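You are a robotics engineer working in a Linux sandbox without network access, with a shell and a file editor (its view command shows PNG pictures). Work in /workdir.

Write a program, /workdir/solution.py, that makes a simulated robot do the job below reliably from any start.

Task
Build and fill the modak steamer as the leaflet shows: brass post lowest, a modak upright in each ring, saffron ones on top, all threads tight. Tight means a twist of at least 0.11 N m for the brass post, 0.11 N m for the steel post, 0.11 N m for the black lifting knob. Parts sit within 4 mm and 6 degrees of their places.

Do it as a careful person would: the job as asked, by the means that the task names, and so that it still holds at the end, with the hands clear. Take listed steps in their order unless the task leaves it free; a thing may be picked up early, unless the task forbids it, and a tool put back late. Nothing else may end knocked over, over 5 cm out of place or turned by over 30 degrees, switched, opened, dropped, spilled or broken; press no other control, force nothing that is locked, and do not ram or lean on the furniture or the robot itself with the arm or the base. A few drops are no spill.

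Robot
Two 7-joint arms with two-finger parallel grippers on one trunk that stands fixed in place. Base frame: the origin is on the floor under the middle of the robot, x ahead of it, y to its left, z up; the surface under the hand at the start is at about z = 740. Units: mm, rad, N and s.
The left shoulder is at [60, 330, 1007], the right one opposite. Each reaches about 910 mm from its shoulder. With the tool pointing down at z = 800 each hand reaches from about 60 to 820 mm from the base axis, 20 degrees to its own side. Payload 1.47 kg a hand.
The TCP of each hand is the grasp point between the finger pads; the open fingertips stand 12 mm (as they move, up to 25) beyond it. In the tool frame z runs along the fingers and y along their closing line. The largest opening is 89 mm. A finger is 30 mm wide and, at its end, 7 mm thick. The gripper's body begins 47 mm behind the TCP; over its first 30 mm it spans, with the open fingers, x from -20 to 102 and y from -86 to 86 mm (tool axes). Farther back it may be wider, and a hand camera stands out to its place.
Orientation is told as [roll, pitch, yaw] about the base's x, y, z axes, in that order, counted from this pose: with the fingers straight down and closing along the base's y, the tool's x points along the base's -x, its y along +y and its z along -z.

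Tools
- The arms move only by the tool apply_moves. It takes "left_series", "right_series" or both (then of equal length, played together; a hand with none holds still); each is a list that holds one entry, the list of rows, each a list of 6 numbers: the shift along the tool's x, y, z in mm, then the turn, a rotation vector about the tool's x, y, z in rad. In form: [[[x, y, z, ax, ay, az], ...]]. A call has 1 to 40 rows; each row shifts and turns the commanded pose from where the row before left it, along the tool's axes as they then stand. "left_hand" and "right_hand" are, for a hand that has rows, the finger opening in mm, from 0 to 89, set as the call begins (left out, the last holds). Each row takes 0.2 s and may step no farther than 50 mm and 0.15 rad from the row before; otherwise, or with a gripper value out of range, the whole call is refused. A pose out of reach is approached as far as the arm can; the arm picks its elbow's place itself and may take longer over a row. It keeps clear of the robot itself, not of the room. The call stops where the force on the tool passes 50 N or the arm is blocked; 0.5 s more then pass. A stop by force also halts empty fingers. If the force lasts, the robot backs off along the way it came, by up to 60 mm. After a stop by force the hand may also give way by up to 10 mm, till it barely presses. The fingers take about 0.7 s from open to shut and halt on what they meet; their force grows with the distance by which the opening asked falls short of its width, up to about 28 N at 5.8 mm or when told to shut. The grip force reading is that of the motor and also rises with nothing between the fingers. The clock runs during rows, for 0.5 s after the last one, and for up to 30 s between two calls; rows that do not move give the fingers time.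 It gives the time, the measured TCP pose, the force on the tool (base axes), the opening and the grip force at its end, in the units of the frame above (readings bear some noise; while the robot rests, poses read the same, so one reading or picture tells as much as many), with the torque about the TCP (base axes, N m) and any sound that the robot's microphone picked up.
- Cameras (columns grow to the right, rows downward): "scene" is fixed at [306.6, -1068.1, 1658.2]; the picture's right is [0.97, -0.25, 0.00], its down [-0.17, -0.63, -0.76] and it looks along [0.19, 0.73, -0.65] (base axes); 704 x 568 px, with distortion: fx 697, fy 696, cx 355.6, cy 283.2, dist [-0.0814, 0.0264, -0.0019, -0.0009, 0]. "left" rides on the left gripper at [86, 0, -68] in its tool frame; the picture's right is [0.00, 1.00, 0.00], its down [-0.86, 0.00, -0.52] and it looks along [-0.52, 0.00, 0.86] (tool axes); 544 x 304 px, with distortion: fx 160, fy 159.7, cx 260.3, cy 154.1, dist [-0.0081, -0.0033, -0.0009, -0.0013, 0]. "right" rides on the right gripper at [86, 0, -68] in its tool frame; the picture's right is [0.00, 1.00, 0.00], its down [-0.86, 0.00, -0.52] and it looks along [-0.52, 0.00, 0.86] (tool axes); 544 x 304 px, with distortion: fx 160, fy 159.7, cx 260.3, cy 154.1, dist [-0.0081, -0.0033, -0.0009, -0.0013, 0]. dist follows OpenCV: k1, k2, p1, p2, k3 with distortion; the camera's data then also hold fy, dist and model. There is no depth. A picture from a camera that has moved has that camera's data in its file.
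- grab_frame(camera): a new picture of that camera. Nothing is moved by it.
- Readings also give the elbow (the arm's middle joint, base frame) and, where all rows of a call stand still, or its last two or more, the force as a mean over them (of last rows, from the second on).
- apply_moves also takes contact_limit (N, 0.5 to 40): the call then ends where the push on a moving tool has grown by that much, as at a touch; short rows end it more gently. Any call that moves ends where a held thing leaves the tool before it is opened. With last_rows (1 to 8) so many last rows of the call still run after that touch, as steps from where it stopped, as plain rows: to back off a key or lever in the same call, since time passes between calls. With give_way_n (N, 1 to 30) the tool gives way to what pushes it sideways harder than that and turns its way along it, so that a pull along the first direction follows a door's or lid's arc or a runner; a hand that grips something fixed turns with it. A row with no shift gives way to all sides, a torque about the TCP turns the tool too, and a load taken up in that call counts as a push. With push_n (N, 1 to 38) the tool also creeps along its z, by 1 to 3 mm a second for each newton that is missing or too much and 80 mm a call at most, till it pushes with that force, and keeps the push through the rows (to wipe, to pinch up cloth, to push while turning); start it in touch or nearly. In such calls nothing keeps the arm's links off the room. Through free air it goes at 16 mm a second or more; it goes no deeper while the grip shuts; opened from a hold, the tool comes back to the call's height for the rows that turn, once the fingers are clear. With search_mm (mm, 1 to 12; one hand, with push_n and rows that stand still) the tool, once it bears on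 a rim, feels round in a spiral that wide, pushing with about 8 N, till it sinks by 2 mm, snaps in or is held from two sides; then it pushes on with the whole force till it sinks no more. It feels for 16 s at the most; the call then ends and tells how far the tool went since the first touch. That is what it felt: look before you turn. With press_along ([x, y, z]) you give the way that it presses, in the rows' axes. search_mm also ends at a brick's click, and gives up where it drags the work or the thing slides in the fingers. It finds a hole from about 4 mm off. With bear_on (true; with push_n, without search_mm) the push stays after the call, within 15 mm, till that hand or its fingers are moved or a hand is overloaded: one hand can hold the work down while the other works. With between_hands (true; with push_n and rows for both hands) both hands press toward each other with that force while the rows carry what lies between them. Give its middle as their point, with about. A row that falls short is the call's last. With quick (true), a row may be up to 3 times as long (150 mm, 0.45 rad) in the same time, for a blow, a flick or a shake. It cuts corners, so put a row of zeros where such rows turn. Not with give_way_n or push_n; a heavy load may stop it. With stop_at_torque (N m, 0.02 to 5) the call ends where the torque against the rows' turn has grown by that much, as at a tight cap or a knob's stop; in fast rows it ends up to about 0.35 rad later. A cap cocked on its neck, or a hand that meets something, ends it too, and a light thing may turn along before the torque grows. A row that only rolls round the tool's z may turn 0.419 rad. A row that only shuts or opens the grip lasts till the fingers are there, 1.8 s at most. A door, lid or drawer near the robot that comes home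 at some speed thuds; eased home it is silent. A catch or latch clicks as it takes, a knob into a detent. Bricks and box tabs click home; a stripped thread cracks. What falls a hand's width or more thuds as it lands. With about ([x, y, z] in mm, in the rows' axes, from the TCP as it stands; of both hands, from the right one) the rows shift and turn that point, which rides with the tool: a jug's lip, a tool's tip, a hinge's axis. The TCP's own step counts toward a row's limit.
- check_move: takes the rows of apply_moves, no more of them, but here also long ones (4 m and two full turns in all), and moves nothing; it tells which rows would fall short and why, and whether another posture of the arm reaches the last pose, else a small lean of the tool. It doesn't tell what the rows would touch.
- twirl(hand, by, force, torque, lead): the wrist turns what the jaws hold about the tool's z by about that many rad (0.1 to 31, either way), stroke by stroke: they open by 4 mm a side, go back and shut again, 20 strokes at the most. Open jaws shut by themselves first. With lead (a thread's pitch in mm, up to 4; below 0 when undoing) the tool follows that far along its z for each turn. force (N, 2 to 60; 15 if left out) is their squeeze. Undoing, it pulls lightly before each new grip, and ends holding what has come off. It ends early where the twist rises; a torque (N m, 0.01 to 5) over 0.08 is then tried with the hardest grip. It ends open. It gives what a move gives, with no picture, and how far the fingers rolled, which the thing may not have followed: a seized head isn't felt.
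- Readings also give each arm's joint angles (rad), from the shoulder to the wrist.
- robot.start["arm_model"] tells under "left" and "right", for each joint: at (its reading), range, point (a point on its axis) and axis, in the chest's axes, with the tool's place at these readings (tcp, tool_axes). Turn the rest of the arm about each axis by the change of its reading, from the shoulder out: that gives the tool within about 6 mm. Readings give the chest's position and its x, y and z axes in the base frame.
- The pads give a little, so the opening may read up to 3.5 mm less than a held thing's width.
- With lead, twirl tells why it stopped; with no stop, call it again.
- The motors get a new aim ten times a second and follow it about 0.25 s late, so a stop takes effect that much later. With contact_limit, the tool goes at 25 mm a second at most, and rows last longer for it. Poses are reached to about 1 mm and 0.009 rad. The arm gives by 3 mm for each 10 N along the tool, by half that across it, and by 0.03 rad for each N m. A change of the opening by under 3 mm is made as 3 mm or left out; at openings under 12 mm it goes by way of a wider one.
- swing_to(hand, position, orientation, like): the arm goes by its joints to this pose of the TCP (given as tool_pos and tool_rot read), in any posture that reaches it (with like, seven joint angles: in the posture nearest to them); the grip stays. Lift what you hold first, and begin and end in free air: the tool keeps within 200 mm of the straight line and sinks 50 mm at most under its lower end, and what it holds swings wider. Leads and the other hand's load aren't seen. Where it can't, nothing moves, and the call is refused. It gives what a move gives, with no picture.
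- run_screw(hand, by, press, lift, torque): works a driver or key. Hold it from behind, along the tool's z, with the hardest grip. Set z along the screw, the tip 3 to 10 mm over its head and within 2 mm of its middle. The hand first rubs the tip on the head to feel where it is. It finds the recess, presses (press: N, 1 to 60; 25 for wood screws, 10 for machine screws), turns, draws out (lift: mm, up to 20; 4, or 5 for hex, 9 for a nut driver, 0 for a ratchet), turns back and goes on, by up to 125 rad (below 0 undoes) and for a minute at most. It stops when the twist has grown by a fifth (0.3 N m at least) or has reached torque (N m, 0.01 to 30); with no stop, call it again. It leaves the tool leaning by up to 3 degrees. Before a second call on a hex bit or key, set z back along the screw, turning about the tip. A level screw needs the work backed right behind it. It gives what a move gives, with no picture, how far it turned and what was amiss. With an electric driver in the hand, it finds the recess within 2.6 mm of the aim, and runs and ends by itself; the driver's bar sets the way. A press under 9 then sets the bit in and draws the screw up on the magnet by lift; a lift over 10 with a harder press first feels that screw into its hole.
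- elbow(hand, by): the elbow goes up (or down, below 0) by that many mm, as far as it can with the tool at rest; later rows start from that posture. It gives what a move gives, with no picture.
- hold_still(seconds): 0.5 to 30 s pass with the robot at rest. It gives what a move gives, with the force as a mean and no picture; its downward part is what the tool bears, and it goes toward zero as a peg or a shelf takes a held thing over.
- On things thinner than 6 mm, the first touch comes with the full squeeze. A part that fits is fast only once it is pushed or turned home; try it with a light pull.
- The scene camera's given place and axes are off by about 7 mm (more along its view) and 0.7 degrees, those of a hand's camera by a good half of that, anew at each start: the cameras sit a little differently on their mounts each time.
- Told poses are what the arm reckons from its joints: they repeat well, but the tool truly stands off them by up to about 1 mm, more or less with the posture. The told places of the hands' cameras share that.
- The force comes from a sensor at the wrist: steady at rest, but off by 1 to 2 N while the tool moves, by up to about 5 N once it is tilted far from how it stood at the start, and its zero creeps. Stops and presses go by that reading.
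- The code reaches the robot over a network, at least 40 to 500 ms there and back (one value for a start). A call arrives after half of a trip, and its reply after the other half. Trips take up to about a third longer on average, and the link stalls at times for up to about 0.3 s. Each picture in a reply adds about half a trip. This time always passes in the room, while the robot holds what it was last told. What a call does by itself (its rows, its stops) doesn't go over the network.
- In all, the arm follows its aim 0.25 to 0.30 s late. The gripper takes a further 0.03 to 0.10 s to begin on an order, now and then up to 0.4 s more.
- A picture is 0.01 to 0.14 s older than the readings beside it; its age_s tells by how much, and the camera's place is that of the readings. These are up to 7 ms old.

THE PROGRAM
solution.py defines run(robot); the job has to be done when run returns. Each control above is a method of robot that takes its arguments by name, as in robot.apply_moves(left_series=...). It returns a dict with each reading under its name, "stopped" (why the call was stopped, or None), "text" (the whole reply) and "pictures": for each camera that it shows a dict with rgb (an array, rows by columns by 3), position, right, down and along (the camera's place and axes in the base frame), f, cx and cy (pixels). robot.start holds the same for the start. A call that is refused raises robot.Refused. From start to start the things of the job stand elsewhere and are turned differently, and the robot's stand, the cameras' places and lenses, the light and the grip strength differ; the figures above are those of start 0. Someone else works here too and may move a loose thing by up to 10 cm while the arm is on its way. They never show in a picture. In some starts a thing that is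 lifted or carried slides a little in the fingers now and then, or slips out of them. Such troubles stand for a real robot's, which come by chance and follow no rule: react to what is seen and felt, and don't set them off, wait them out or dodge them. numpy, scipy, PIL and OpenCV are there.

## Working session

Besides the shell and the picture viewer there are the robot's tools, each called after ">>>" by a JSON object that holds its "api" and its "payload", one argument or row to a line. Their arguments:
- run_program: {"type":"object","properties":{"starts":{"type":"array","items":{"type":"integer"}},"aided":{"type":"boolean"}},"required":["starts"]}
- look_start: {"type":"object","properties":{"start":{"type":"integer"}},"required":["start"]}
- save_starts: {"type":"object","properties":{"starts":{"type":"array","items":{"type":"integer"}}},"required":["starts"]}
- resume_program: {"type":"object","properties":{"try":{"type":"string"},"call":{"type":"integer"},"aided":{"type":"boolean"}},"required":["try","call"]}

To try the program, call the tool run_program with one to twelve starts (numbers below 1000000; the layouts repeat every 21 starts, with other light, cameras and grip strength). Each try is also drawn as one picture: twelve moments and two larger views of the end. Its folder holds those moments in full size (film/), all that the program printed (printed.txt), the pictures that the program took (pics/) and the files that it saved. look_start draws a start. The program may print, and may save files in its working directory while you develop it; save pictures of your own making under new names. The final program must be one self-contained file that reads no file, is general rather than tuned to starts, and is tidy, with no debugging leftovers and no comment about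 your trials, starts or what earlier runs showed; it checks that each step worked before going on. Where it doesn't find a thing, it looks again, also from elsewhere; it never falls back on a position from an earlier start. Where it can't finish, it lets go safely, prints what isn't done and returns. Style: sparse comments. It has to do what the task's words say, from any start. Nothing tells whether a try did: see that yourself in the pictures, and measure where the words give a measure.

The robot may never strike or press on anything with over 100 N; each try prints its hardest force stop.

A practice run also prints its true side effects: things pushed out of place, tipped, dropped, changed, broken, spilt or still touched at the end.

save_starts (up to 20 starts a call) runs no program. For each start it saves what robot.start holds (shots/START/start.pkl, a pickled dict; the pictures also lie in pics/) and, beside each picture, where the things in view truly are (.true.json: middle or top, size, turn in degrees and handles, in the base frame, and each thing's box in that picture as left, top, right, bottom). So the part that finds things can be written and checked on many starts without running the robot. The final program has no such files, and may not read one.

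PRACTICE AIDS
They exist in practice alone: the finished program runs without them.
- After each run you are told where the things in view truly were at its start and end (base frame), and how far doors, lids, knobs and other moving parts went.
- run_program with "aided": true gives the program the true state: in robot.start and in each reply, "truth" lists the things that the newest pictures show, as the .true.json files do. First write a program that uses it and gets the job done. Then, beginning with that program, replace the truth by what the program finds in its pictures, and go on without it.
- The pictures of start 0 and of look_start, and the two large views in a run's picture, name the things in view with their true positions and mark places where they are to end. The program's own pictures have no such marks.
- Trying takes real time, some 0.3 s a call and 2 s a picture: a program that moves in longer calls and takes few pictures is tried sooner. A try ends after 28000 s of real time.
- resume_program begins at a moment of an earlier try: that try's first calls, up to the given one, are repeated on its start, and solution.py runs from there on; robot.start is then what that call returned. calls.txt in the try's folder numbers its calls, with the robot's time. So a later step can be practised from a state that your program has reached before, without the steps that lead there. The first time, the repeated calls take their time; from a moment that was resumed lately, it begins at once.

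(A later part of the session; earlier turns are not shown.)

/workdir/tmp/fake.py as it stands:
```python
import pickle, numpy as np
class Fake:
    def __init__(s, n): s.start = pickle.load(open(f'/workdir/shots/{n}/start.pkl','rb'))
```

```bash
cd /workdir && md5sum solution.py runs/053_start96/solution.py && ls runs/053_start89 runs/053_start89/film && cat tmp/off.py | head -40 && head -c 1200 runs/053_start89/printed.txt && echo && sed -n 1,6p runs/053_start89/calls.txt | cut -c1-250; grep -n -i "torque" runs/053_start89/calls.txt | tail -5 | cut -c1-250
```

```text
1dea433725269859cfd035ef502dd292  solution.py
1dea433725269859cfd035ef502dd292  runs/053_start96/solution.py
runs/053_start89:
calls.txt
film
film.png
pics
printed.txt
solution.py

runs/053_start89/film:
00_0s.png
01_47s.png
02_107s.png
03_191s.png
04_296s.png
05_471s.png
06_720s.png
07_900s.png
08_1110s.png
09_1369s.png
10_1684s.png
11_2050s.png
import sys,time,glob,json,pickle,os
sys.path.insert(0,'/workdir/tmp')
from fake import Fake
for f in sorted(glob.glob('/workdir/src/*.py')): exec(compile(open(f).read(),f,'exec'))
np.set_printoptions(precision=2, suppress=True, linewidth=200)
CAMR=np.array([[0,1,0],[-0.856,0,-0.517],[-0.517,0,0.856]]).T
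class FakeArm:
    def __init__(s,side): s.side=side; s.mount=np.eye(4); s.opening=89; s.tool=np.eye(4)
def load(f, arm, opening=89):
    d=json.load(open(f[:-4]+'.json')); d['rgb']=cv2.imread(f)[:,:,::-1].copy()
    R=np.array([d['right'],d['down'],d['along']]).T@CAMR.T
    arm.tool=pose(np.array(d['position'])-R@CAMERA,R); arm.opening=opening
    p=Picture(d,arm); p.name=f; return p
def load_run(run):
    arms={s:FakeArm(s) for s in('left','right')}
    return [load(f,arms[f.split('_')[-1][:-4]]) for f in sorted(glob.glob(run+'/pics/*.png')) if '/000_' not in f and 'scene' not in f], arms
def truth(s):
    t=json.load(open(f'/workdir/shots/{s%21}/pics/000_scene.true.json'))
    return t if isinstance(t,list) else t.get('things',t)
def top(im): return np.ascontiguousarray(im[::-1,::-1])
def load_cal(run):
    ps,arms=load_run(run); m,log=pickle.load(open(run+'/log.pkl','rb'))
    for s in arms: arms[s].mount=m[s]
    return ps,arms,log
def surveys(ps): return [p for p in ps if p.told[2,3]>1010]
def shots(run):
    """pictures of a logged run, with context"""
    S=pickle.load(open(run+'/shots.pkl','rb')); fs=[f for f in sorted(glob.glob(run+'/pics/*.png'),key=lambda f:int(os.path.basename(f).split('_')[0])) if '/000_' not in f]
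    assert len(fs)==len(S),(len(fs),len(S)); out=[]; last={s['side']:s['mount'] for s in S}
    for f,s in zip(fs,S):
        a=FakeArm(s['side']); a.mount=last[s['side']]; a.tool=s['tool']; a.load=s['load']; a.read=lambda n,s=s:s['opening']
        d=json.load(open(f[:-4]+'.json')); d['rgb']=cv2.imread(f)[:,:,::-1].copy()
        p=Picture(d,a); p.name=f; p.info=s; out.append(p)
    return out
def job_at(run,p):
    """a Job as it was when a picture was taken"""
    j=Job.__new__(Job); j.astray=False; j.bumps=[]; s=p.info; j.things=[Thing(*t) for t in s['things']]; j.top=s['top']; j.doubts=[]; j.rod,j.filled,j.built=s['above'] if isinstance(s['above'],tuple) else (next(('knob' if len(so)==3 else 'steel post' for so,at in s['above'] if apart(at,(0,0))<5),None),[int(np.argmin([apart(at,r) for r in RINGS])) for so,at in s['above'] if apart(at,(0,0))>5],[]); j.scenery=np.load(run+'/scenery.npz')['s']
    class R: start=Fake(int(run.split('start')[-1])%21).start
    j.arms=[Arm(R,'left'),Arm(R,'right')]; j.working=j.arms[0]
    for a in j.arms: a.calibrated=True
plate: stopped in row 26 (left hand): the held thing left the tool; the commanded pose is now the measured one
plate: the plate did not come to sit over the stud
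white modak: a modak does not stand in the middle of its ring
knob: stopped in row 24 (right hand): the held thing left the tool; the commanded pose is now the measured one
knob: stopped in row 5 (right hand): the held thing left the tool; the commanded pose is now the measured one
the steamer is built and filled

1 4.7 s apply_moves
2 5.9 s swing_to
3 12.5 s apply_moves
4 13.7 s swing_to
5 15.4 s apply_moves
6 15.7 s grab_frame
```

```bash
cd /workdir && cat src/d_screw.py
```

```text
# ---------------------------------------------------------------- threads

TIGHT = 0.11


class Screwing:
    """Turns a rod that sits on its stud down the thread, stroke by stroke, and then tight."""

    def __init__(self, arm, hold, T, ground):
        self.arm, self.hold, self.start = arm, hold, T
        self.foot = (T @ np.linalg.inv(hold.grip))[:3, 3]
        self.first, self.last = self.limit(1, ground), self.limit(-1, ground)
        self.zero = 0.0

    def spun(self, angle):
        return swung(self.start, self.foot, about(UP, angle))

    def limit(self, way, ground):
        q, angle = self.arm.joints, 0
        while abs(angle) < 104 and hand_clear(self.spun(angle + 8 * way), ground, self.hold.opening):
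            q = self.arm.trace(q, [self.spun(angle + 8 * way)])
            if q is None:
                break
            angle += 8 * way
        return angle

    @property
    def angle(self):
        return math.degrees(turn_vector(self.arm.aim[:3, :3] @ self.start[:3, :3].T)[2])

    @property
    def twist(self):
        lever = (self.arm.tool[:3, 3] - self.foot) / 1000
        return self.arm.read("torque")[2] + np.cross(lever, self.arm.read("force"))[2] - self.zero

    def turn_by(self, degrees, **options):
        """Turns clockwise while pressing down, which also keeps the base from turning along."""
        steps = np.linspace(0, degrees, math.ceil(degrees / 8) + 1)[1:]
        return self.arm.play([swung(self.arm.aim, self.foot, about(UP, -a)) for a in steps],
                             push_n=5, press_along=(-self.start[2, :3]).tolist(), **options)

    def go_to(self, angle):
        self.arm.grip(self.hold.width + 11)
        self.arm.aim = self.arm.tool
        self.arm.play([self.spun(a) for a in np.linspace(self.angle, angle, int(abs(angle - self.angle) / 8) + 2)])
        # A grip off the axis would rock the stack.
        if apart(self.arm.tool[:3, 3], self.spun(angle)[:3, 3]) > 1:
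            self.arm.aim = self.arm.tool
            self.arm.move(self.spun(angle))

    def follow_axis(self):
        """Half a turn about a point off the rod's axis pulls the hand aside by twice the error."""
        by = 0.4 * at_height(self.arm.tool[:3, 3] - self.spun(self.angle)[:3, 3], 0)
        self.start, self.foot = shifted(self.start, by), self.foot + by

    def new_grip(self):
        self.go_to(self.first)
        self.zero += self.twist
        return self.arm.squeeze(self.hold)

    def tighten(self):
        """Turns on in small steps; tells whether the twist comes up to well over what is asked."""
        twists = []
        while len(twists) < 12 and self.angle > self.last:
            self.turn_by(3)
            twists.append(self.twist)
            if len(twists) >= 3 and min(twists[-2:]) > 1.5 * TIGHT:
                return True
            if len(twists) >= 4 and max(twists[-3:]) < 0.6 * TIGHT:
                return False
        return len(twists) >= 4 and np.mean(sorted(twists)[-4:]) > 1.15 * TIGHT

    def run(self):
        """Gives True once the rod is tight, False if the fingers no longer find it."""
        turned = 0.0
        while turned < 5400:
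            before = self.angle
            stiff = before - self.last > 8 and self.turn_by(before - self.last, stop_at_torque=0.09)
            turned += max(before - self.angle, 40)
            if before - self.angle > 150:
                self.follow_axis()
            if not self.new_grip():
                return False
            if stiff and self.tighten():
                self.go_to(0)
                return True
        raise Stuck(f"the {self.hold.thing.kind} did not get tight")
```

```bash
cd /workdir && cat > tmp/chk53.py <<'EOF'
import numpy as np
# per start: base xy, then per storey (plate x, y, yaw, [modak xy...]) as the run reported them
D={
84:((623,-51),[(624,-51,-94,[(574,-50),(620,-99),(676,-56)]),(624,-51,-9,[(674,-61),(575,-45),(616,-101)]),(622,-51,-102,[(632,-2),(671,-63),(574,-44),(612,-99)])]),
85:((702,91),[(702,91,-93,[(700,40),(652,94),(752,87)]),(702,91,-100,[(694,40),(654,100),(712,140),(751,81)]),(701,92,-93,[(699,41),(651,94),(705,140),(752,87)])]),
86:((620,148),[(620,148,176,[(571,149),(616,97),(623,197),(670,143)]),(620,149,-95,[(571,152),(615,98),(670,143),(624,196)]),(621,149,174,[(670,144),(627,197),(572,151),(616,98)])]),
87:((614,60),[(614,60,178,[(665,56),(565,62),(611,10)]),(613,60,-10,[(565,67),(664,50),(605,12),(623,110)]),(613,60,-9,[(620,111),(662,52),(606,10),(566,67)])]),
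89:((620,-81),[(620,-81,-2,[(574,-80),(621,-31),(621,-129),(670,-85)]),(620,-81,80,[(611,-130),(574,-75),(671,-90),(627,-30)]),(620,-80,-103,[(572,-71),(670,-94),(631,-29),(609,-130)])]),
90:((628,0),[(628,0,86,[(626,-52),(677,-3),(579,3)]),(628,0,-95,[(634,48),(625,-51),(580,4),(678,-6)]),(628,0,-97,[(634,49),(623,-52),(678,-7),(578,5)])]),
91:((512,166),[(512,166,87,[(464,168),(509,117),(561,163)]),(512,166,-3,[(509,115),(464,167),(563,163),(514,215)]),(511,166,176,[(508,115),(562,161),(463,169),(514,215)])]),
92:((646,53),[(646,53,-4,[(650,104),(643,2),(697,50),(598,57)]),(645,53,174,[(641,4),(695,50),(648,104),(595,59)]),(645,52,-94,[(642,4),(696,49),(649,102),(595,57)])]),
93:((620,248),[(620,248,-2,[(671,250),(623,298),(572,250),(618,197)]),(620,248,-95,[(671,243),(624,297),(615,198),(570,253)]),(620,248,171,[(628,299),(614,199),(671,240),(571,255)])]),
94:((623,147),[(623,147,177,[(621,96),(672,144),(573,148)]),(623,147,-97,[(619,95),(631,195),(574,152),(673,139)]),(623,147,-12,[(634,195),(576,156),(613,97),(673,135)])]),
95:((618,126),[(618,126,89,[(569,127),(620,176),(669,124),(617,76)]),(618,127,86,[(615,78),(669,124),(569,131),(622,177)]),(618,126,86,[(624,178),(667,124),(568,131),(615,76)])]),
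96:((612,37),[(612,37,-91,[(610,-13),(612,87),(562,39),(662,37)]),(612,37,-95,[(564,42),(607,-13),(662,33),(616,88)]),(612,38,-8,[(663,30),(606,-12),(562,43),(618,89)])]),
}
for s,(b,st) in D.items():
    out=[];n=0
    for x,y,yaw,ms in st:
        rings=np.array([[x+50*np.cos(a),y+50*np.sin(a)] for a in np.radians(yaw+90*np.arange(4))])
        out.append(max(np.linalg.norm(rings-m,axis=1).min() for m in ms)); n+=len(ms)
    yaws=[(t[2]-st[0][2]+45)%90-45 for t in st[1:]]
    print(s,'modaks listed',n,'worst offset per storey',np.round(out,1),'plate off axis',round(max(np.hypot(t[0]-b[0],t[1]-b[1]) for t in st),1),'yaw vs lowest',yaws)
EOF
python3 tmp/chk53.py
python3 - <<'EOF'
from PIL import Image, ImageDraw
import glob
S=[84,85,86,87,89,90,91,92,93,94,95,96]
W,H=480,387
M=Image.new('RGB',(W*4,H*3))
for i,s in enumerate(S):
    f=sorted(glob.glob(f'/workdir/runs/053_start{s}/film/11_*.png'))[0]
    im=Image.open(f).convert('RGB').resize((W,H),Image.LANCZOS)
    ImageDraw.Draw(im).text((4,4),str(s),fill=(255,255,0))
    M.paste(im,(W*(i%4),H*(i//4)))
M.save('/workdir/tmp/end53.png')
EOF
```

```text
84 modaks listed 10 worst offset per storey [2.6 2.3 3.5] plate off axis 1.0 yaw vs lowest [-5, -8]
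85 modaks listed 11 worst offset per storey [1.4 1.9 2.6] plate off axis 1.4 yaw vs lowest [-7, 0]
86 modaks listed 12 worst offset per storey [2.6 2.8 3.3] plate off axis 1.4 yaw vs lowest [-1, -2]
87 modaks listed 11 worst offset per storey [2.5 2.2 2.5] plate off axis 1.0 yaw vs lowest [-8, -7]
89 modaks listed 12 worst offset per storey [4.  4.2 3. ] plate off axis 1.0 yaw vs lowest [-8, -11]
90 modaks listed 11 worst offset per storey [2.6 2.4 2.6] plate off axis 0.0 yaw vs lowest [-1, -3]
91 modaks listed 11 worst offset per storey [2.  2.5 1.9] plate off axis 1.0 yaw vs lowest [0, -1]
92 modaks listed 12 worst offset per storey [1.9 2.6 1.9] plate off axis 1.4 yaw vs lowest [-2, 0]
93 modaks listed 12 worst offset per storey [3.9 1.4 1.9] plate off axis 0.0 yaw vs lowest [-3, -7]
94 modaks listed 11 worst offset per storey [1.6 3.2 2.4] plate off axis 0.0 yaw vs lowest [-4, -9]
95 modaks listed 12 worst offset per storey [1.5 1.2 3.3] plate off axis 1.0 yaw vs lowest [-3, -3]
96 modaks listed 12 worst offset per storey [1.1 1.9 2. ] plate off axis 1.0 yaw vs lowest [-4, -7]
```

View /workdir/tmp/end53.png

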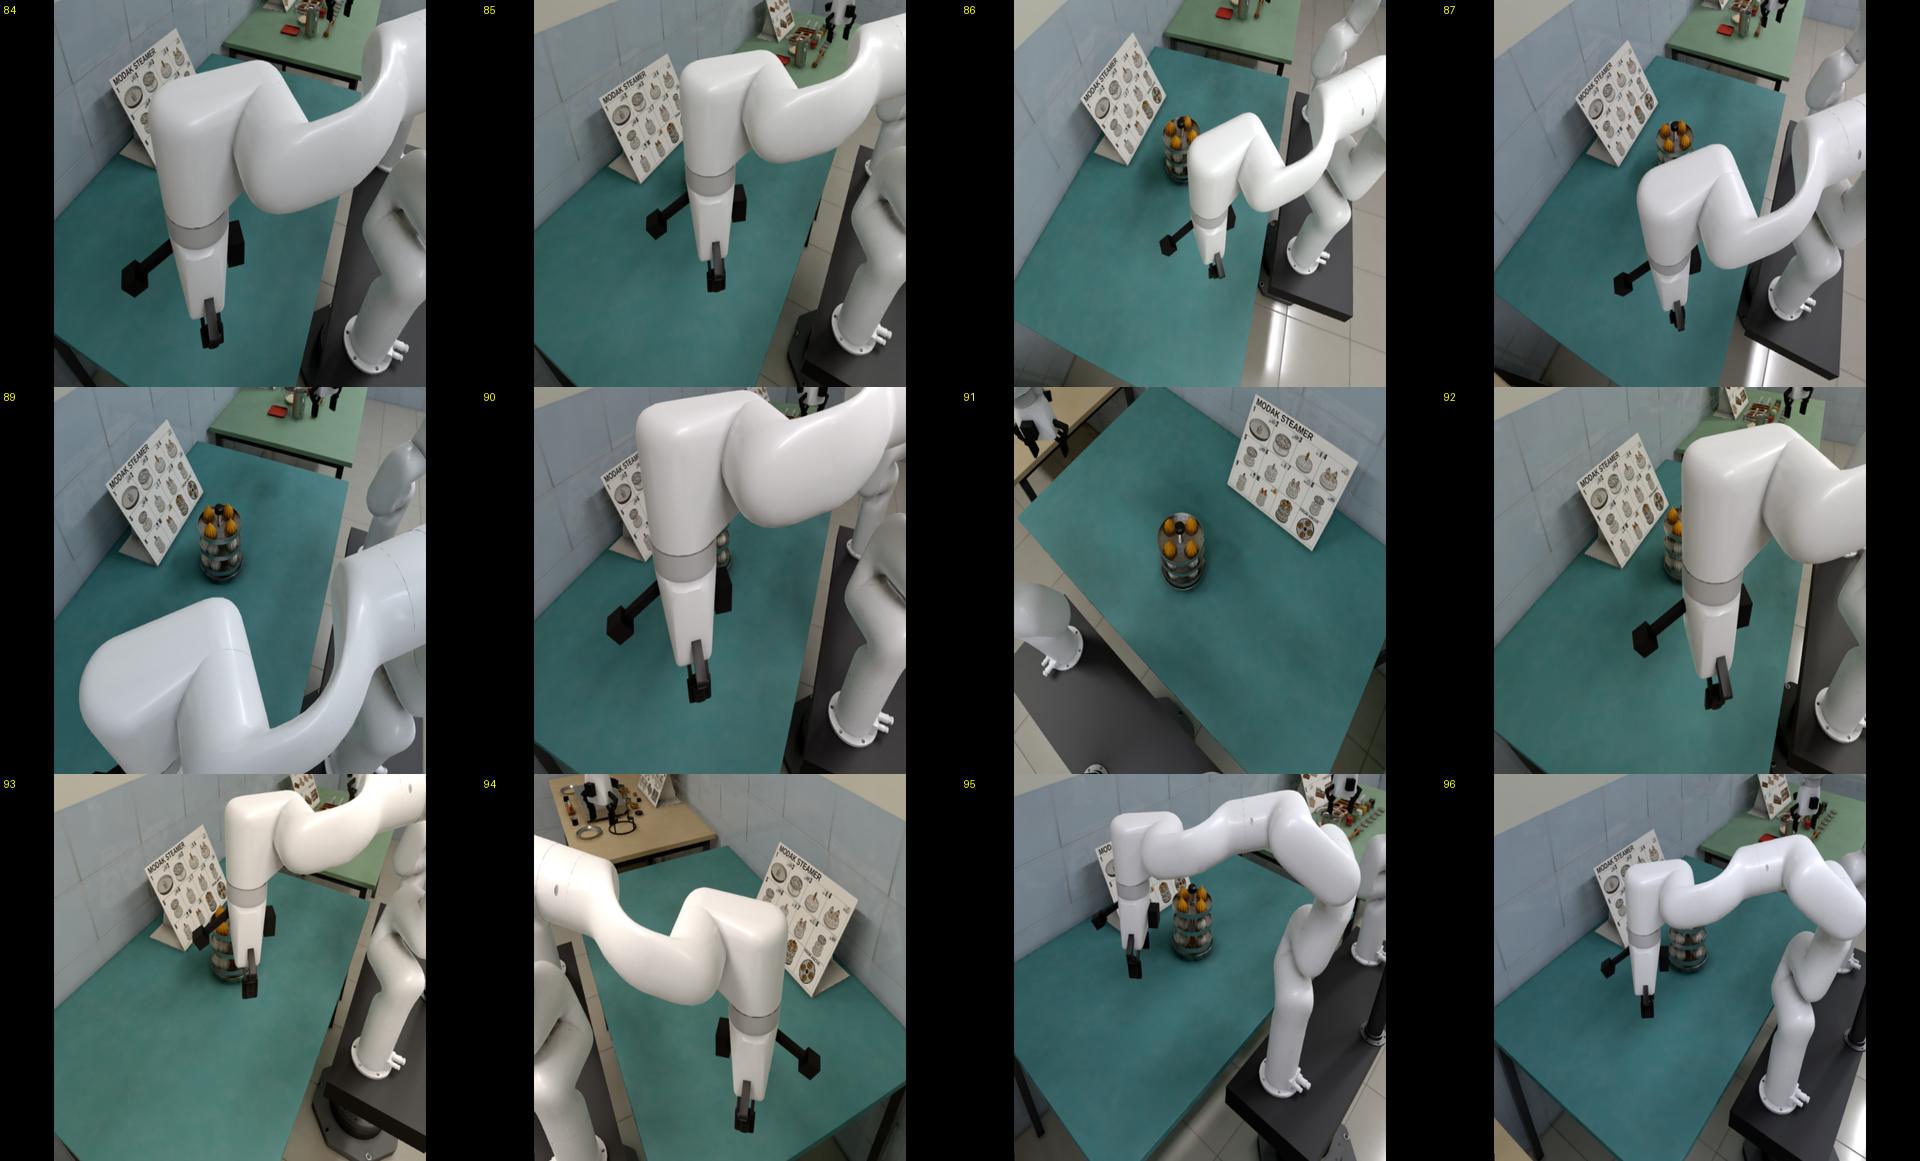

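```bash
cd /workdir && cat src/d_scene.py
```

```text
# ---------------------------------------------------------------- the table and what is known of it

class Workshop:
    def __init__(self, robot):
        self.arms = [Arm(robot, "left"), Arm(robot, "right")]
        self.things, self.scenery, self.table = [], np.ones(GRID.shape[:2], bool), np.zeros(GRID.shape[:2], bool)
        self.top, self.astray = None, False
        self.rod, self.filled, self.built = None, [], []
        self.working = self.arms[0]
        self.doubts, self.bumps = [], []

    def stack_parts(self):
        if self.top is None:
            return []
        height = self.top[2, 3] - TABLE
        parts = surface([[(84, -height), (84, 24 - height), (79, 15)], [(2.5, 0), (2.5, 14)]], self.top)
        standing = [(MODAK, RINGS[ring]) for ring in self.filled] + ([(SOLIDS[self.rod], 0)] if self.rod else [])
        return parts + [points for solid, at in standing for points in surface(solid, self.top @ pose(at + FLOOR * UP))]

    def ground(self, *without, storeys=0):
        """What stands on the table; with storeys, the stack is as high as it will be then, and a little wider."""
        far = self.scenery & (GRID[..., 0] > 780)
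        heights = np.where(far, np.minimum(10 + 1.6 * CELL * far.cumsum(axis=0), 280), 45 * self.scenery)
        heights = heights.astype(np.float32)
        parts = self.stack_parts()
        if parts:
            raise_to(heights, parts[0])
            heights[np.linalg.norm(GRID - self.top[:2, 3], axis=2) < 76.5] = self.top[2, 3] - TABLE + FLOOR + 1
        if parts and self.astray:
            parts += surface([[(220, 74)]], self.top)
        if parts and storeys:
            top = pose(at_height(self.top[:3, 3], BOSS + (storeys - 1) * STOREY))
            parts += surface([[(96, 15)], [(78, 45)], [(27, 74)]], top)
        for points in parts[1:] + [p for thing in self.things if thing not in without for p in thing.parts]:
            raise_to(heights, points)
        return Ground(heights)

    def note(self, pictures):
        """Brings the list of things up to date wherever the pictures show the table."""
        chart = Chart(pictures, self.stack_parts() + [points for stray in self.strays for points in stray.parts])
        found, rest = things_in(chart, self.scenery, self.top)
        for old, new in itertools.product(self.things, found):
            if {old.kind, new.kind} == {"base", "plate"} and apart(old.at, new.at) < 12:
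                new.kind = old.kind
        room = cv2.distanceTransform((chart.seen & ~rest).astype(np.uint8), cv2.DIST_L2, 5) * CELL
        self.things = found + [old for old in self.things if old.level > TABLE
                               or room[tuple(cell_of(old.at))] < 0.6 * old.radius
                               and all(apart(old.at, new.at) > 0.5 * max(old.radius, new.radius) for new in found)]
        if self.top is not None:
            self.things = [thing for thing in self.things if thing.level > TABLE or apart(thing.at, self.top[:3, 3]) > 86]
        self.scenery &= rest | ~chart.seen
        return chart, rest

    def survey(self, arm, pictures=None):
        if pictures is None:
            rows = (600, 340, 80) if arm.shoulder[1] > 0 else (-460, -190)
            spots = [(x, y, TABLE) for k, y in enumerate(rows) for x in (400, 630, 850)[::1 - 2 * (k % 2)]]
            ground = self.ground()
            pictures = [p for p in (arm.look(np.array(spot), [320], ground, (0, -30, 30)) for spot in spots) if p]
        chart, rest = self.note(pictures)
        self.scenery[chart.seen] = rest[chart.seen]
        patches, _ = ndimage.label(self.scenery)
        self.scenery &= np.bincount(patches.ravel())[patches] * CELL ** 2 > 1000
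        self.table |= ~self.scenery
        return pictures

    def take_turn(self, arm):
        """Sends the other arm out of the way, and gives this one a fresh posture if it needs one."""
        for other in self.arms:
            if other is not arm and not other.parked:
                other.park(self.ground())
        self.working = arm
        if not arm.parked and (not arm.calibrated or abs(arm.joints[2]) > 0.75):
            arm.park(self.ground())

    def calibrate(self, arm, plate):
        """Finds how the hand's camera really sits, from a plate's holes seen from all round."""
        sightings, turns, ground = [], [], self.ground()
        for spin, distance in ((-120, 200), (-80, 150), (-40, 220), (0, 150), (40, 220), (80, 150), (120, 200)):
            picture = arm.look(plate[:3, 3], [distance], ground, [spin])
            guesses = [shifted(plate, dz * UP) for dz in range(-18, 19, 3)]
            found = picture and find_plate(picture, guesses, range(0, 180, 2), 36)
            if found and len(found[1]) >= 18:
                if sightings and found[0][:3, 0] @ seen[:3, 0] < 0:
                    found = found[0], found[1] * [-1, -1, 1], found[2]
                else:
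                    seen = pose(at_height(found[0][:3, 3], plate[2, 3]), about(UP, heading_of(found[0][:3, 0])))
                sightings.append((picture, *found[1:]))
                turns.append(spin)
        if len(turns) >= 3 and np.ptp(turns) >= 80:
            mount, miss = solve_mount(sightings, seen)
            if miss < 0.6:
                arm.mount, arm.calibrated = mount, True
        return arm.calibrated

    def ready(self, arm):
        """Looks over an arm's side of the table and checks its camera, unless that has been done."""
        if arm.calibrated:
            return
        self.take_turn(arm)
        pictures = self.survey(arm)
        plates = [thing.frame for thing in self.things if thing.kind == "plate"]
        plates += [] if self.top is None else [self.top]
        for plate in sorted(plates, key=lambda T: abs(apart(T[:3, 3], arm.shoulder) - 520))[:2]:
            if self.calibrate(arm, plate):
                self.survey(arm, pictures)
                return
        raise Trouble(f"found no plate to check the {arm.side} camera on")

    @property
    def able(self):
        return [arm for arm in self.arms if arm.calibrated]

    def resurvey(self):
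        for arm in self.able:
            self.take_turn(arm)
            self.survey(arm)

    def nearest_arm(self, p):
        return min(self.able, key=lambda arm: apart(arm.shoulder, p))

    def measure(self, picture, thing):
        """The thing as a close picture shows it, or None if it does not look like one."""
        patches, count = ndimage.label(self.scenery & (np.linalg.norm(GRID - thing.at, axis=2) < 75))
        hidden = [np.insert(GRID[patches == n + 1], 2, TABLE + 12, axis=1) for n in range(count)]
        hidden += self.stack_parts() + [points for other in self.things for points in other.parts]

        def fitted(guesses, penalty=lambda _: 0.0):
            best, misfit = min((fit_outline(picture, guess, hidden) for guess in guesses),
                               key=lambda c: c[1] + penalty(c[0]))
            return best if misfit < 0.3 else None

        def lying(headings, prop=0):
            return [Thing(thing.kind, thing.at, heading, True, prop=prop) for heading in headings]

        if thing.kind in ("plate", "base"):
            found = find_plate(picture, [pose(at_height(thing.at, TABLE))], range(0, 180, 2), 14, LEVEL)
            if found and len(found[1]) >= 16:
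                return Thing("plate", found[0][:2, 3], heading_of(found[0][:3, 0]))
            if thing.kind == "plate" and (self.top is not None or self.of_kind("base")):
                return None
            base, misfit = fit_outline(picture, Thing("base", thing.at), hidden)
            if misfit > 0.3:
                return None
            return base if misfit < 0.025 else Thing("base", find_rim(picture, base.at))
        if thing.kind in RODS:
            return fitted([Thing(thing.kind, thing.at)] + lying((thing.heading, thing.heading + 180)))
        upright = fitted([Thing(thing.kind, thing.at)])
        if upright and find_pleats(picture, upright.frame[:3, 3], 3) is not None:
            return upright
        # In a heap it has no outline of its own.
        offset = None if upright else find_pleats(picture, at_height(thing.at, TABLE), 9)
        if offset is not None:
            self.scenery &= np.linalg.norm(GRID - thing.at - offset, axis=2) > 24
            return Thing(thing.kind, thing.at + offset)
        # Shadow may hide the pleats. A fallen modak rests either on its tip or on its belly.
        on_tip, on_belly = lying(range(0, 360, 45)), lying(range(0, 360, 45), 38)
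        return fitted([Thing(thing.kind, thing.at)] + on_tip + on_belly,
                      lambda modak: unevenness(picture, modak) if modak.lying and not modak.prop else 0.05)

    def of_kind(self, kind):
        return [thing for thing in self.things if thing.kind == kind]

    def doubted(self, thing):
        return sum(kind == thing.kind and apart(at, thing.at) < 30 for kind, at in self.doubts)

    def search(self, kind):
        """Looks over the table again, then closely at whatever may have been mistaken, till one of that kind shows."""
        def missing():
            return all(self.doubted(thing) for thing in self.of_kind(kind))

        if missing():
            self.find_fallen(kind)
        for thing in [thing for thing in self.things if thing.kind in (*RODS, "other")]:
            if missing():
                arm = self.nearest_arm(thing.at)
                self.take_turn(arm)
                self.glance(arm, thing.at, (190, 240, 300))
        if not self.of_kind(kind):
            raise Trouble(f"found no {kind}")

    def glance(self, arm, at, distances, turns=ALL_ROUND):
        picture = arm.look(at_height(at, TABLE + 12), distances, self.ground(), turns)
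        if picture:
            self.note([picture])
        return picture

    def inspect(self, arm, thing):
        """Looks at a thing from close by, following it if it has been moved."""
        if thing.level > TABLE:
            return thing

        def nearest(within):
            return min((other for other in self.of_kind(thing.kind) if apart(other.at, thing.at) < within),
                       key=lambda other: apart(other.at, thing.at), default=None)

        near = (190, 240, 300) if thing.radius > 50 or thing.kind in RODS and not thing.lying else (150, 190, 240, 300)
        for turns in (ALL_ROUND, ALL_ROUND, (-110, -70, 70, 110), (-25, 25)):
            picture = self.glance(arm, thing.at, near, turns)
            found = picture and nearest(25)
            if found:
                self.things.remove(found)
                exact = self.measure(picture, found)
                self.things.append(exact or found)
                if exact and exact.kind == thing.kind:
                    return exact
                if exact:
                    break
            self.glance(arm, thing.at, (310, 270), turns)
            if not nearest(140):
                break
            thing = nearest(140)
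        self.doubts.append((thing.kind, thing.at))
        raise Trouble(f"lost sight of the {thing.kind}")

    def find_stack(self, arm, beside=0):
        """Measures where the top plate is now; gives the picture."""
        self.astray = False
        for distances, aside in (((160, 190, 230, 280), beside), ((260, 220), 0), ((190, 230), 0)):
            picture = arm.look(self.top[:3, 3], distances, self.ground(), beside=aside)
            if picture is None:
                continue
            near = find_plate(picture, [self.top], np.arange(-12, 12.1, 1.5), 10, LEVEL)
            found = near or find_plate(picture, [self.top], range(-90, 90, 2), 115, LEVEL)
            if found and len(found[1]) >= (10 if near else 14):
                self.top = found[0]
                if near:
                    return picture
        self.astray = True
        raise Trouble("cannot make out the top plate")

    def search_stack(self):
        """Looks for the stack all round the place where it was."""
        last = self.top
        for guess in [last] + [shifted(last, 140 * toward(a)) for a in range(0, 360, 60)]:
            arm = self.nearest_arm(guess[:3, 3])
            self.take_turn(arm)
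            picture = arm.look(guess[:3, 3], (230, 260), self.ground())
            found = picture and find_plate(picture, [guess], range(-90, 90, 2), 115, LEVEL)
            if found:
                self.top = found[0]
                with suppress(Trouble):
                    self.find_stack(arm)
                if not self.astray:
                    return self.resurvey()
                self.top = last
        raise Trouble("cannot find the steamer")

    def ring_offset(self, arm, ring, picture, enough):
        """How far the modak stands from the middle of its ring, or None if none is seen upright there."""
        foot = placed(self.top, RINGS[ring] + FLOOR * UP)
        offset = find_pleats(picture, foot, 6)
        if offset is not None and np.linalg.norm(offset) < enough:
            return offset
        for turns in ((0, 45, -45), (90, -90, 135, -135)):
            picture = arm.look(foot, (160, 190, 230), self.ground(), turns)
            closer = picture and find_pleats(picture, foot, 15)
            if closer is not None:
                return closer
        return offset

    def check_rings(self, arm, newest=3.4):
        """Tells whether every filled ring holds an upright modak; one that does not counts as empty again."""
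        picture, filled = self.find_stack(arm), list(self.filled)
        for ring in filled:
            allowed = newest if ring == filled[-1] else 3.4
            offset = self.ring_offset(arm, ring, picture, allowed)
            if offset is None or np.linalg.norm(offset) > allowed:
                self.give_up_ring(ring, offset)
        return filled == self.filled

    def give_up_ring(self, ring, offset):
        """Counts a ring as empty, and its modak as loose if it is known where it stands."""
        self.filled.remove(ring)
        kind, foot = self.built.pop(), placed(self.top, RINGS[ring] + FLOOR * UP)
        if offset is not None:
            self.things.append(Thing(kind, foot[:2] + offset, level=foot[2]))

    @property
    def strays(self):
        return sorted((thing for thing in self.things if thing.level > TABLE), key=lambda thing: -thing.level)

    def lacking(self, kind):
        return len(self.of_kind(kind)) + self.built.count(kind) < ORDER.count(kind)

    def look_for_plate(self, at, arm=None):
        """Lists a plate near that place as a stray if it lies askew or on top of something."""
        arm = arm or self.nearest_arm(at)
        self.take_turn(arm)
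        level = TABLE if self.top is None or apart(at, self.top[:3, 3]) > 200 else self.top[2, 3]
        picture = arm.look(at_height(at, level + 40), (230, 270, 310), self.ground())
        found = picture and find_plate(picture, askew(at, level + 85), range(0, 180, 3), 80)
        if not found or len(found[1]) < 18:
            return
        F = found[0]
        closer = arm.look(F[:3, 3], (170, 200, 240), self.ground())
        F = (closer and find_plate(closer, [F], (0, -2, 2), 8) or found)[0]
        if self.top is not None and np.linalg.norm(F[:3, 3] - self.top[:3, 3]) < 12:
            return
        if F[2, 3] < TABLE + 3 and any(apart(plate.at, F[:3, 3]) < 12 for plate in self.of_kind("plate")):
            return
        mistaken = self.of_kind("plate") + self.of_kind("base") * (self.top is not None or len(self.of_kind("base")) > 1)
        self.things = [thing for thing in self.things if thing not in mistaken or apart(thing.at, F[:3, 3]) > 30]
        self.scenery &= np.linalg.norm(GRID - F[:2, 3], axis=2) > 115
        lean = swing_between(UP, F[:3, 2])
        self.things.append(Thing("plate", F[:2, 3], heading_of((turn(-lean) @ F[:3, :3])[:, 0]),
                                 level=max(F[2, 3], TABLE + 0.1), lean=tuple(lean)))

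    def hiding_places(self):
        """Where a missing plate may be: in heaps that have come up on the table, on the stack, or listed wrongly."""
        depth = cv2.distanceTransform((self.scenery & self.table).astype(np.uint8), cv2.DIST_L2, 5) * CELL
        places = []
        while len(places) < 4 and depth.max() > 16:
            places.append(GRID[np.unravel_index(depth.argmax(), depth.shape)])
            depth[np.linalg.norm(GRID - places[-1], axis=2) < 100] = 0
        return (places + ([] if self.top is None else [self.top[:2, 3]])
                + [dish.at for dish in self.of_kind("base") + list(filter(self.doubted, self.of_kind("plate")))])

    def find_fallen(self, kind, lost_at=None):
        """Looks for things of that kind that have fallen: on the table, and then on top of other things."""
        self.things = [thing for thing in self.things if thing.level == TABLE]
        self.resurvey()
        if kind == "plate":
            if lost_at is not None:
                self.look_for_plate(lost_at)
            for at in self.hiding_places():
                if self.lacking(kind) or any(self.doubted(plate) and apart(plate.at, at) < 30 for plate in self.of_kind(kind)):
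                    self.look_for_plate(at)
            return
        if self.top is None:
            return
        arm = self.nearest_arm(self.top[:3, 3])
        self.take_turn(arm)
        if self.rod:
            self.check_rings(arm)
        if not self.lacking(kind):
            return
        pictures = [picture for turns in ((-120, -80), (0, -30, 30), (120, 80))
                    if (picture := arm.look(self.top[:3, 3], (170, 200, 240), self.ground(), turns))]
        # Seen from above, a rod on the stud shows little outline, and it is in the way of all else.
        on_stud = 0.15 * (not self.doubted(Thing(kind, self.top[:2, 3]))) if kind in RODS and not self.rod else None
        while pictures and self.lacking(kind):
            others = self.stack_parts()[1:] + [points for thing in self.strays for points in thing.parts]
            stray, score = find_stray(pictures, kind, self.top, others, on_stud)
            if score < 0.3:
                break
            for picture in pictures if stray.solid is MODAK else ():
                offset = find_pleats(picture, at_height(stray.at, stray.level), 12)
                if offset is not None:
                    stray = Thing(kind, stray.at + offset, level=stray.level)
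                    break
            self.things.append(stray)
        for side in range(0, 360, 60):
            if self.lacking(kind):
                self.glance(arm, self.top[:3, 3] + 130 * toward(side), (240, 300))

    def free_spots(self, thing, arms, need, clear_of=None):
        """Places on the table with room round them, in easy reach of all these arms."""
        room = self.ground(thing).room
        fine = room > need
        if clear_of:
            fine &= np.linalg.norm(GRID - clear_of.at, axis=2) > 140 + thing.radius + clear_of.radius
        for arm in arms:
            fine &= np.abs(np.linalg.norm(GRID - arm.shoulder[:2], axis=2) - 525) < 125
        score = np.where(fine, np.minimum(room, need + 45) - 0.08 * np.linalg.norm(GRID - thing.at, axis=2), -np.inf)
        spots = []
        while len(spots) < 6 and np.isfinite(score.max()):
            spots.append(GRID[np.unravel_index(score.argmax(), score.shape)])
            score[np.linalg.norm(GRID - spots[-1], axis=2) < 70] = -np.inf
        return spots
```

```bash
cd /workdir && cat >> tmp/chk53.py <<'EOF'
print()
rows=[]
for s,(b,st) in D.items():
    for k,(x,y,yaw,ms) in enumerate(st):
        A=np.radians(yaw+90*np.arange(4)); rings=np.array([[x+50*np.cos(a),y+50*np.sin(a)] for a in A])
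        for m in ms:
            i=np.linalg.norm(rings-m,axis=1).argmin(); d=m-rings[i]; u=np.array([np.cos(A[i]),np.sin(A[i])])
            rows.append((s,k,int(round(np.degrees(A[i])/90))%4,*d,d@u,d@[-u[1],u[0]]))
R=np.array(rows); np.set_printoptions(precision=2,suppress=True)
print('all mean dx dy rad tan',R[:,3:].mean(0),'sd',R[:,3:].std(0))
for r in range(4): q=R[R[:,2]==r]; print('ring',r*90,len(q),q[:,3:].mean(0),q[:,3:].std(0))
for k in range(3): q=R[R[:,1]==k]; print('storey',k,len(q),q[:,3:].mean(0),q[:,3:].std(0))
for s in D: q=R[R[:,0]==s]; print(s,q[:,3:].mean(0),q[:,3:].std(0))
EOF
python3 tmp/chk53.py | tail -21
```

```text
all mean dx dy rad tan [ 0.53 -0.47 -0.02  0.09] sd [1.   1.31 1.26 1.26]
ring 0 36 [ 0.54 -0.65  0.62 -0.58] [0.82 1.36 0.87 1.33]
ring 90 29 [ 0.17  0.02  0.02 -0.14] [1.08 1.31 1.26 1.14]
ring 180 36 [ 0.96 -0.74 -1.06  0.63] [1.04 1.29 1.06 1.24]
ring 270 36 [ 0.38 -0.4   0.35  0.42] [0.87 1.14 1.12 0.89]
storey 0 42 [ 0.47 -0.32 -0.16  0.03] [1.11 1.27 1.22 1.29]
storey 1 47 [ 0.57 -0.52 -0.06  0.04] [1.04 1.22 1.28 1.23]
storey 2 48 [ 0.54 -0.54  0.15  0.2 ] [0.83 1.41 1.26 1.26]
84 [ 0.33 -1.07 -0.09  0.23] [0.73 1.54 1.17 1.66]
85 [ 0.6  -1.01  0.19 -0.53] [0.58 0.85 0.98 1.07]
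86 [ 0.08 -1.58 -0.41  0.24] [0.59 0.88 1.21 1.39]
87 [ 0.7  -0.28 -0.05 -0.17] [1.05 1.16 1.34 1.09]
89 [ 0.92 -0.5  -0.21  0.53] [1.65 1.74 2.03 1.55]
90 [ 0.68 -1.1   0.04  0.22] [0.85 0.81 1.3  1.14]
91 [ 0.51 -0.73 -0.46  0.09] [1.07 0.66 1.27 0.74]
92 [0.42 0.83 0.14 0.33] [0.98 0.84 1.07 1.13]
93 [0.67 0.25 0.25 0.26] [0.88 1.27 1.05 1.29]
94 [ 0.78 -1.37  0.01  0.07] [0.87 0.51 1.25 1.39]
95 [ 0.67  0.5   0.1  -0.38] [0.81 0.85 0.95 1.  ]
96 [0.   0.17 0.28 0.19] [0.92 0.96 0.82 1.  ]
```

```bash
cd /workdir && sed -n 1,250p src/b_world.py
```

```text
# ---------------------------------------------------------------- parts

# Each solid is a list of convex pieces, each a list of (radius, height) turned about the z axis.
POST = [[(11, 0), (11, 60)], [(2.5, 60), (2.5, 72)]]
KNOB = [[(11, 0), (11, 15)], [(9, 15), (9, 43)], [(9, 43), (15, 48), (15, 63), (11, 67)]]
MODAK = [[(15.5, 0), (18, 5), (18.8, 12), (17.2, 19), (13, 26), (6.5, 34)], [(6.5, 34), (2.5, 41), (2.3, 43)]]
PLATE = [[(76, 0), (78, 15)]]
BASE = [[(80, 0), (83, 24)], [(15, 0), (15, 32)], [(2.5, 32), (2.5, 46)]]
SOLIDS = {"brass post": POST, "steel post": POST, "knob": KNOB, "white modak": MODAK, "saffron modak": MODAK,
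          "plate": PLATE, "base": BASE}
RODS = ("brass post", "steel post", "knob")
ORDER = [kind for rod, colour in zip(RODS, ("white", "white", "saffron"))
         for kind in ["plate", rod] + 4 * [f"{colour} modak"]]
FLOOR = 1.6
BOSS = TABLE + 32
STOREY = 60 + FLOOR
RINGS = np.array([50 * toward(a) for a in range(0, 360, 90)])
HOLES = np.array([r * toward(a) for a in range(45, 360, 90) for r in (28, 42, 56, 68)]
                 + [ring + 11 * toward(a) for ring in RINGS for a in range(0, 360, 60)]) + FLOOR * UP


def surface(solid, T, around=32):
    circle = np.array([toward(a) for a in np.arange(around) * 360 / around])
    return [placed(T, np.vstack([r * circle + z * UP for r, z in piece])) for piece in solid]


@dataclass(eq=False)
class Thing:
    """A loose thing. On its side, its top points to heading and is raised by prop; else lean is a turn off the vertical."""
    kind: str
    at: np.ndarray
    heading: float = 0.0
    lying: bool = False
    level: float = TABLE
    prop: float = 0.0
    lean: tuple = (0.0, 0.0, 0.0)

    @property
    def solid(self):
        return SOLIDS.get(self.kind, MODAK)

    @property
    def radius(self):
        return 38 if self.lying and self.kind in RODS else max(r for piece in self.solid for r, _ in piece) + 2

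    @property
    def frame(self):
        """The pose of the middle of its foot, with z along its axis."""
        if not self.lying:
            return pose(at_height(self.at, self.level), turn(self.lean) @ about(UP, self.heading))
        lift = abs(self.prop) / 2
        rise, middle, height = ((0, 36, 11 + lift) if self.solid is POST else (5, 34, 14 + lift) if self.solid is KNOB
                                else (-31, 13, 19.5))
        R = about(UP, self.heading) @ about([0, 1, 0], 90 - rise - self.prop)
        return pose(at_height(self.at, self.level + height) - middle * R[:, 2], R)

    @property
    def frames(self):
        """The poses in which it may be put down here."""
        return [self.frame] if self.lying else spins(self.frame, 30)

    @property
    def parts(self):
        return surface(self.solid, self.frame)

    def put_down(self, at, heading):
        """The same thing elsewhere on the table, standing or lying as it does."""
        return Thing(self.kind, at, heading, self.lying, prop=self.prop * (self.solid is MODAK))


def hull_cells(points):
    return cv2.convexHull(cell_of(points)[:, ::-1].astype(np.int32).copy())


def raise_to(heights, points):
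    patch = np.zeros(heights.shape, np.uint8)
    cv2.fillConvexPoly(patch, hull_cells(points), 1)
    np.maximum(heights, np.float32(points[:, 2].max() - TABLE), out=heights, where=patch > 0)


# ---------------------------------------------------------------- finding things

LEVEL = (0, 1, 5)  # how a level plate is free to move: along x and y, and about z


def things_in(chart, scenery, stack=None):
    """The things that a chart shows whole or next to the stack, and the cells of all else that is not bare table."""
    gaps, _ = ndimage.label(chart.seen & (chart.cover < 0.5))
    sizes = np.bincount(gaps.ravel(), minlength=2)
    sizes[0] = 0
    bare = gaps == sizes.argmax()
    mask = ndimage.binary_opening(chart.seen & ~bare, np.ones((2, 2)))
    light = np.median(chart.rgb[bare], axis=0) if bare.any() else np.ones(3)
    red, blue = chart.rgb[..., 0], chart.rgb[..., 2]
    yellow, black = red - blue > 0.35 * (red + blue) + 4, chart.rgb.max(axis=2) < 0.38 * light[1]
    depth = cv2.distanceTransform(mask.astype(np.uint8), cv2.DIST_L2, cv2.DIST_MASK_PRECISE) * CELL
    peaks = np.argwhere((depth > 17.2) & (depth == cv2.dilate(depth, disc(14))))
    things = []
    for i, j in sorted(peaks, key=lambda cell: -depth[tuple(cell)]):
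        r = depth[i, j]
        if not mask[i, j] or 25 < r < 68 or r > 96:
            continue
        n = int(r / CELL) + 8
        part = np.s_[max(i - n, 0):i + n + 1, max(j - n, 0):j + n + 1]
        away = np.linalg.norm(GRID[part] - GRID[i, j], axis=2)
        inside, ring = away < r + 5, (away > r + 5) & (away < r + 10)
        taken = np.where(chart.seen[part], mask[part], scenery[part])
        if chart.seen[part][inside].mean() < (0.94 if r < 60 else 1) or taken[ring].mean() > 0.27:
            continue
        own = inside & mask[part]
        if r > 60:
            kind = "base" if math.sqrt(own.sum() / math.pi) * CELL > 80.3 else "plate"
        elif black[part][away < r - 3].mean() < 0.3:
            kind = "saffron modak" if yellow[part][own].mean() > 0.4 else "white modak"
        else:
            continue
        things.append(Thing(kind, GRID[part][own].mean(axis=0)))
        mask[part][inside] = False
    bulk = cv2.dilate(cv2.morphologyEx(mask.astype(np.uint8), cv2.MORPH_OPEN, disc(26)), disc(2))
    blobs, _ = ndimage.label(mask & (bulk == 0), np.ones((3, 3)))
    border, beside = (cv2.dilate(cells.astype(np.uint8), np.ones((3, 3))) > 0 for cells in (~chart.seen, bulk))
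    for label, part in enumerate(ndimage.find_objects(blobs), 1):
        own = blobs[part] == label
        points, cut = GRID[part][own], border[part][own].sum() * CELL
        area = len(points) * CELL ** 2
        spread, axes = np.linalg.eigh(np.cov(points.T, bias=True))
        width, length = np.sqrt(12 * spread.clip(0))
        by_stack = stack is not None and 88 < apart(points.mean(axis=0), stack[:3, 3]) < 110
        rodlike = (cut < 32 or by_stack) and 54 < length < 80 and 16 < width < 32
        plump = by_stack and cut and length < 54 and width > 23
        if area > 4000 or (cut or beside[part][own].any()) and not (rodlike or plump):
            continue
        mask[part][own] = False
        if area < 220 or depth[part][own].max() < 5:
            continue
        odd = area > 2600 or length > 95 or width < 15 or depth[part][own].max() < 7
        golden = yellow[part][own].mean() > 0.4
        kind = ("other" if odd else ("saffron modak" if golden else "white modak") if plump
                else "brass post" if golden else "knob" if black[part][own].sum() * CELL ** 2 > 260 else "steel post")
        things.append(Thing(kind, points.mean(axis=0), heading_of(axes[:, 1]), length > 45 and kind in RODS))
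    return things, mask


def fit_outline(picture, thing, hidden):
    """The thing moved to where its outline agrees best with the picture, and the share that still disagrees."""
    pixels = picture.project(np.vstack(thing.parts))
    low = np.clip(pixels.min(axis=0) - 14, 0, np.array(picture.rgb.shape[1::-1]) - 2).astype(int)
    high = np.clip(pixels.max(axis=0) + 14, low + 2, picture.rgb.shape[1::-1]).astype(int)
    box = np.s_[low[1]:high[1], low[0]:high[0]]
    cover, free = picture.cover[box], (picture.unblocked & ~picture.outline(hidden, 3))[box]

    def varied(x):
        return replace(thing, at=thing.at + 2 * x[:2], heading=thing.heading + 4 * x[2:].sum())

    def drawn(x):
        fine = np.zeros(4 * np.array(cover.shape), np.uint8)
        for points in varied(x).parts:
            corners = np.rint(16 * (4 * (picture.project(points) - low) + 1.5)).astype(np.int32)
            cv2.fillConvexPoly(fine, cv2.convexHull(corners), 255, shift=4)
        coarse = cv2.resize(fine, cover.shape[::-1], interpolation=cv2.INTER_AREA)
        return cv2.GaussianBlur(coarse.astype(np.float32) / 255, (0, 0), 0.8)

    x = np.zeros(3 if thing.lying else 2)
    for size in (1.0, 0.4):
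        simplex = np.vstack([x, x + size * np.eye(len(x))])
        x = minimize(lambda x: ((drawn(x) - cover)[free] ** 2).sum(), x, method="Nelder-Mead",
                     options={"initial_simplex": simplex, "xatol": 0.02, "fatol": 0.05}).x
    shape = drawn(x)
    near = free & (cv2.dilate(shape, np.ones((11, 11))) > 0.5)
    shown = shape[free].sum()
    return varied(x), ((shape - cover)[near] ** 2).sum() / shown if shown > 0.5 * shape.sum() else 1.0


def sharpest(clarity, within):
    """The level offset at which a measure is greatest."""
    best = max(itertools.product(np.arange(-within, within + 1, 1.5), repeat=2), key=clarity)
    return max((np.add(best, step) for step in itertools.product(np.arange(-1, 1.1, 0.25), repeat=2)), key=clarity)


def find_rim(picture, at):
    """The middle of a base, from the step in colour at its rim; its shiny wall may pass for table in an outline."""
    circle = np.array([toward(a) for a in range(0, 360, 2)])
    rims = at_height(at, TABLE + 24) + np.array([79.7 * circle, 82.7 * circle])
    free = cv2.erode(picture.unblocked.astype(np.float32), np.ones((3, 3)), borderValue=0)

    def step(offset):
        inside, outside = picture.sample(picture.tint, rims + [*offset, 0])
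        return ((outside - inside).clip(-0.03, 0.1) * picture.sample(free, rims + [*offset, 0]).min(axis=0)).sum()

    return at + sharpest(step, 15)


def find_pleats(picture, foot, within):
    """How far an upright modak stands from the foot point, by its twelve pleats; None if it shows none."""
    heights, angles = np.linspace(16, 37, 12), np.arange(0, 360, 3)
    radii = np.interp(heights, (14, 21, 28, 36, 43), (18.8, 17.2, 13, 6.5, 2.5))
    circle = np.array([toward(a) for a in angles])
    skin = foot + radii[:, None, None] * circle + heights[:, None, None] * UP
    normals = circle - np.gradient(radii, heights)[:, None, None] * UP
    facing = normals @ unit(picture.frame[:3, 3] - foot - 25 * UP) / np.linalg.norm(normals, axis=2)
    weights, wave = np.clip(facing - 0.2, 0, 0.4), np.exp(12j * np.radians(angles))

    def smooth(values, size):
        return ndimage.uniform_filter1d(values, size, mode="wrap")

    def clarity(offset):
        seen = picture.sample(picture.grey, skin + [*offset, 0])
        ripple = seen - smooth(seen, 10)
        ripple /= np.sqrt(smooth(ripple ** 2, 10) + 0.02 ** 2)
        return np.abs(smooth((weights * ripple).sum(axis=0) * wave, 30)).sum() / weights.sum()

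    best = sharpest(clarity, within)
    return best if clarity(best) > 0.3 else None


def unevenness(picture, modak):
    """How far the brightness departs from an even slope over what should be a lying modak's flat underside."""
    spots = np.array([r * toward(a) for a in range(0, 360, 15) for r in (3, 6, 9, 12, 14)])
    seen, basis = picture.sample(picture.grey, placed(modak.frame, spots)[None])[0], spots + UP
    return (seen - basis @ np.linalg.lstsq(basis, seen, rcond=None)[0]).std()


def find_stray(pictures, kind, plate, others, on_stud=None):
    """The pose on a plate in which a thing's outline follows the edges in the pictures best, and how well it does.

    With on_stud, poses in which the stud has caught the thing are tried too, and favoured by that much.
    """
    middle, level = plate[:2, 3], plate[2, 3] + FLOOR
    places = np.stack(np.mgrid[-100:101, -100:101], -1) + middle
    points = np.dstack([places, np.full(places.shape[:2], level + 13)])
    taken = np.linalg.norm(places - middle, axis=2) > (82 if kind in RODS else 66)
    for part in others:
        centre = part.mean(axis=0)
        taken |= np.linalg.norm(places - centre[:2], axis=2) < max(apart(p, centre) for p in part) + 9

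    def slope(image):
        along_x, along_y = np.gradient(cv2.GaussianBlur(image, (0, 0), 1.0))
        return along_x + 1j * along_y

    def matched(image, pattern):
        return cv2.filter2D(image, -1, pattern, borderType=cv2.BORDER_CONSTANT)

    views = []
    for picture in pictures:
        free = picture.sample((picture.unblocked & ~picture.outline(others, 2)).astype(np.float32), points)
        edges, spots = slope(picture.sample(picture.grey, points)), dark_spots(picture)
        holes = np.zeros(picture.grey.shape, np.float32)
        for pixel in picture.project(placed(plate, HOLES)):
            if np.linalg.norm(spots - pixel, axis=1).min(initial=9) < 1.3:
```

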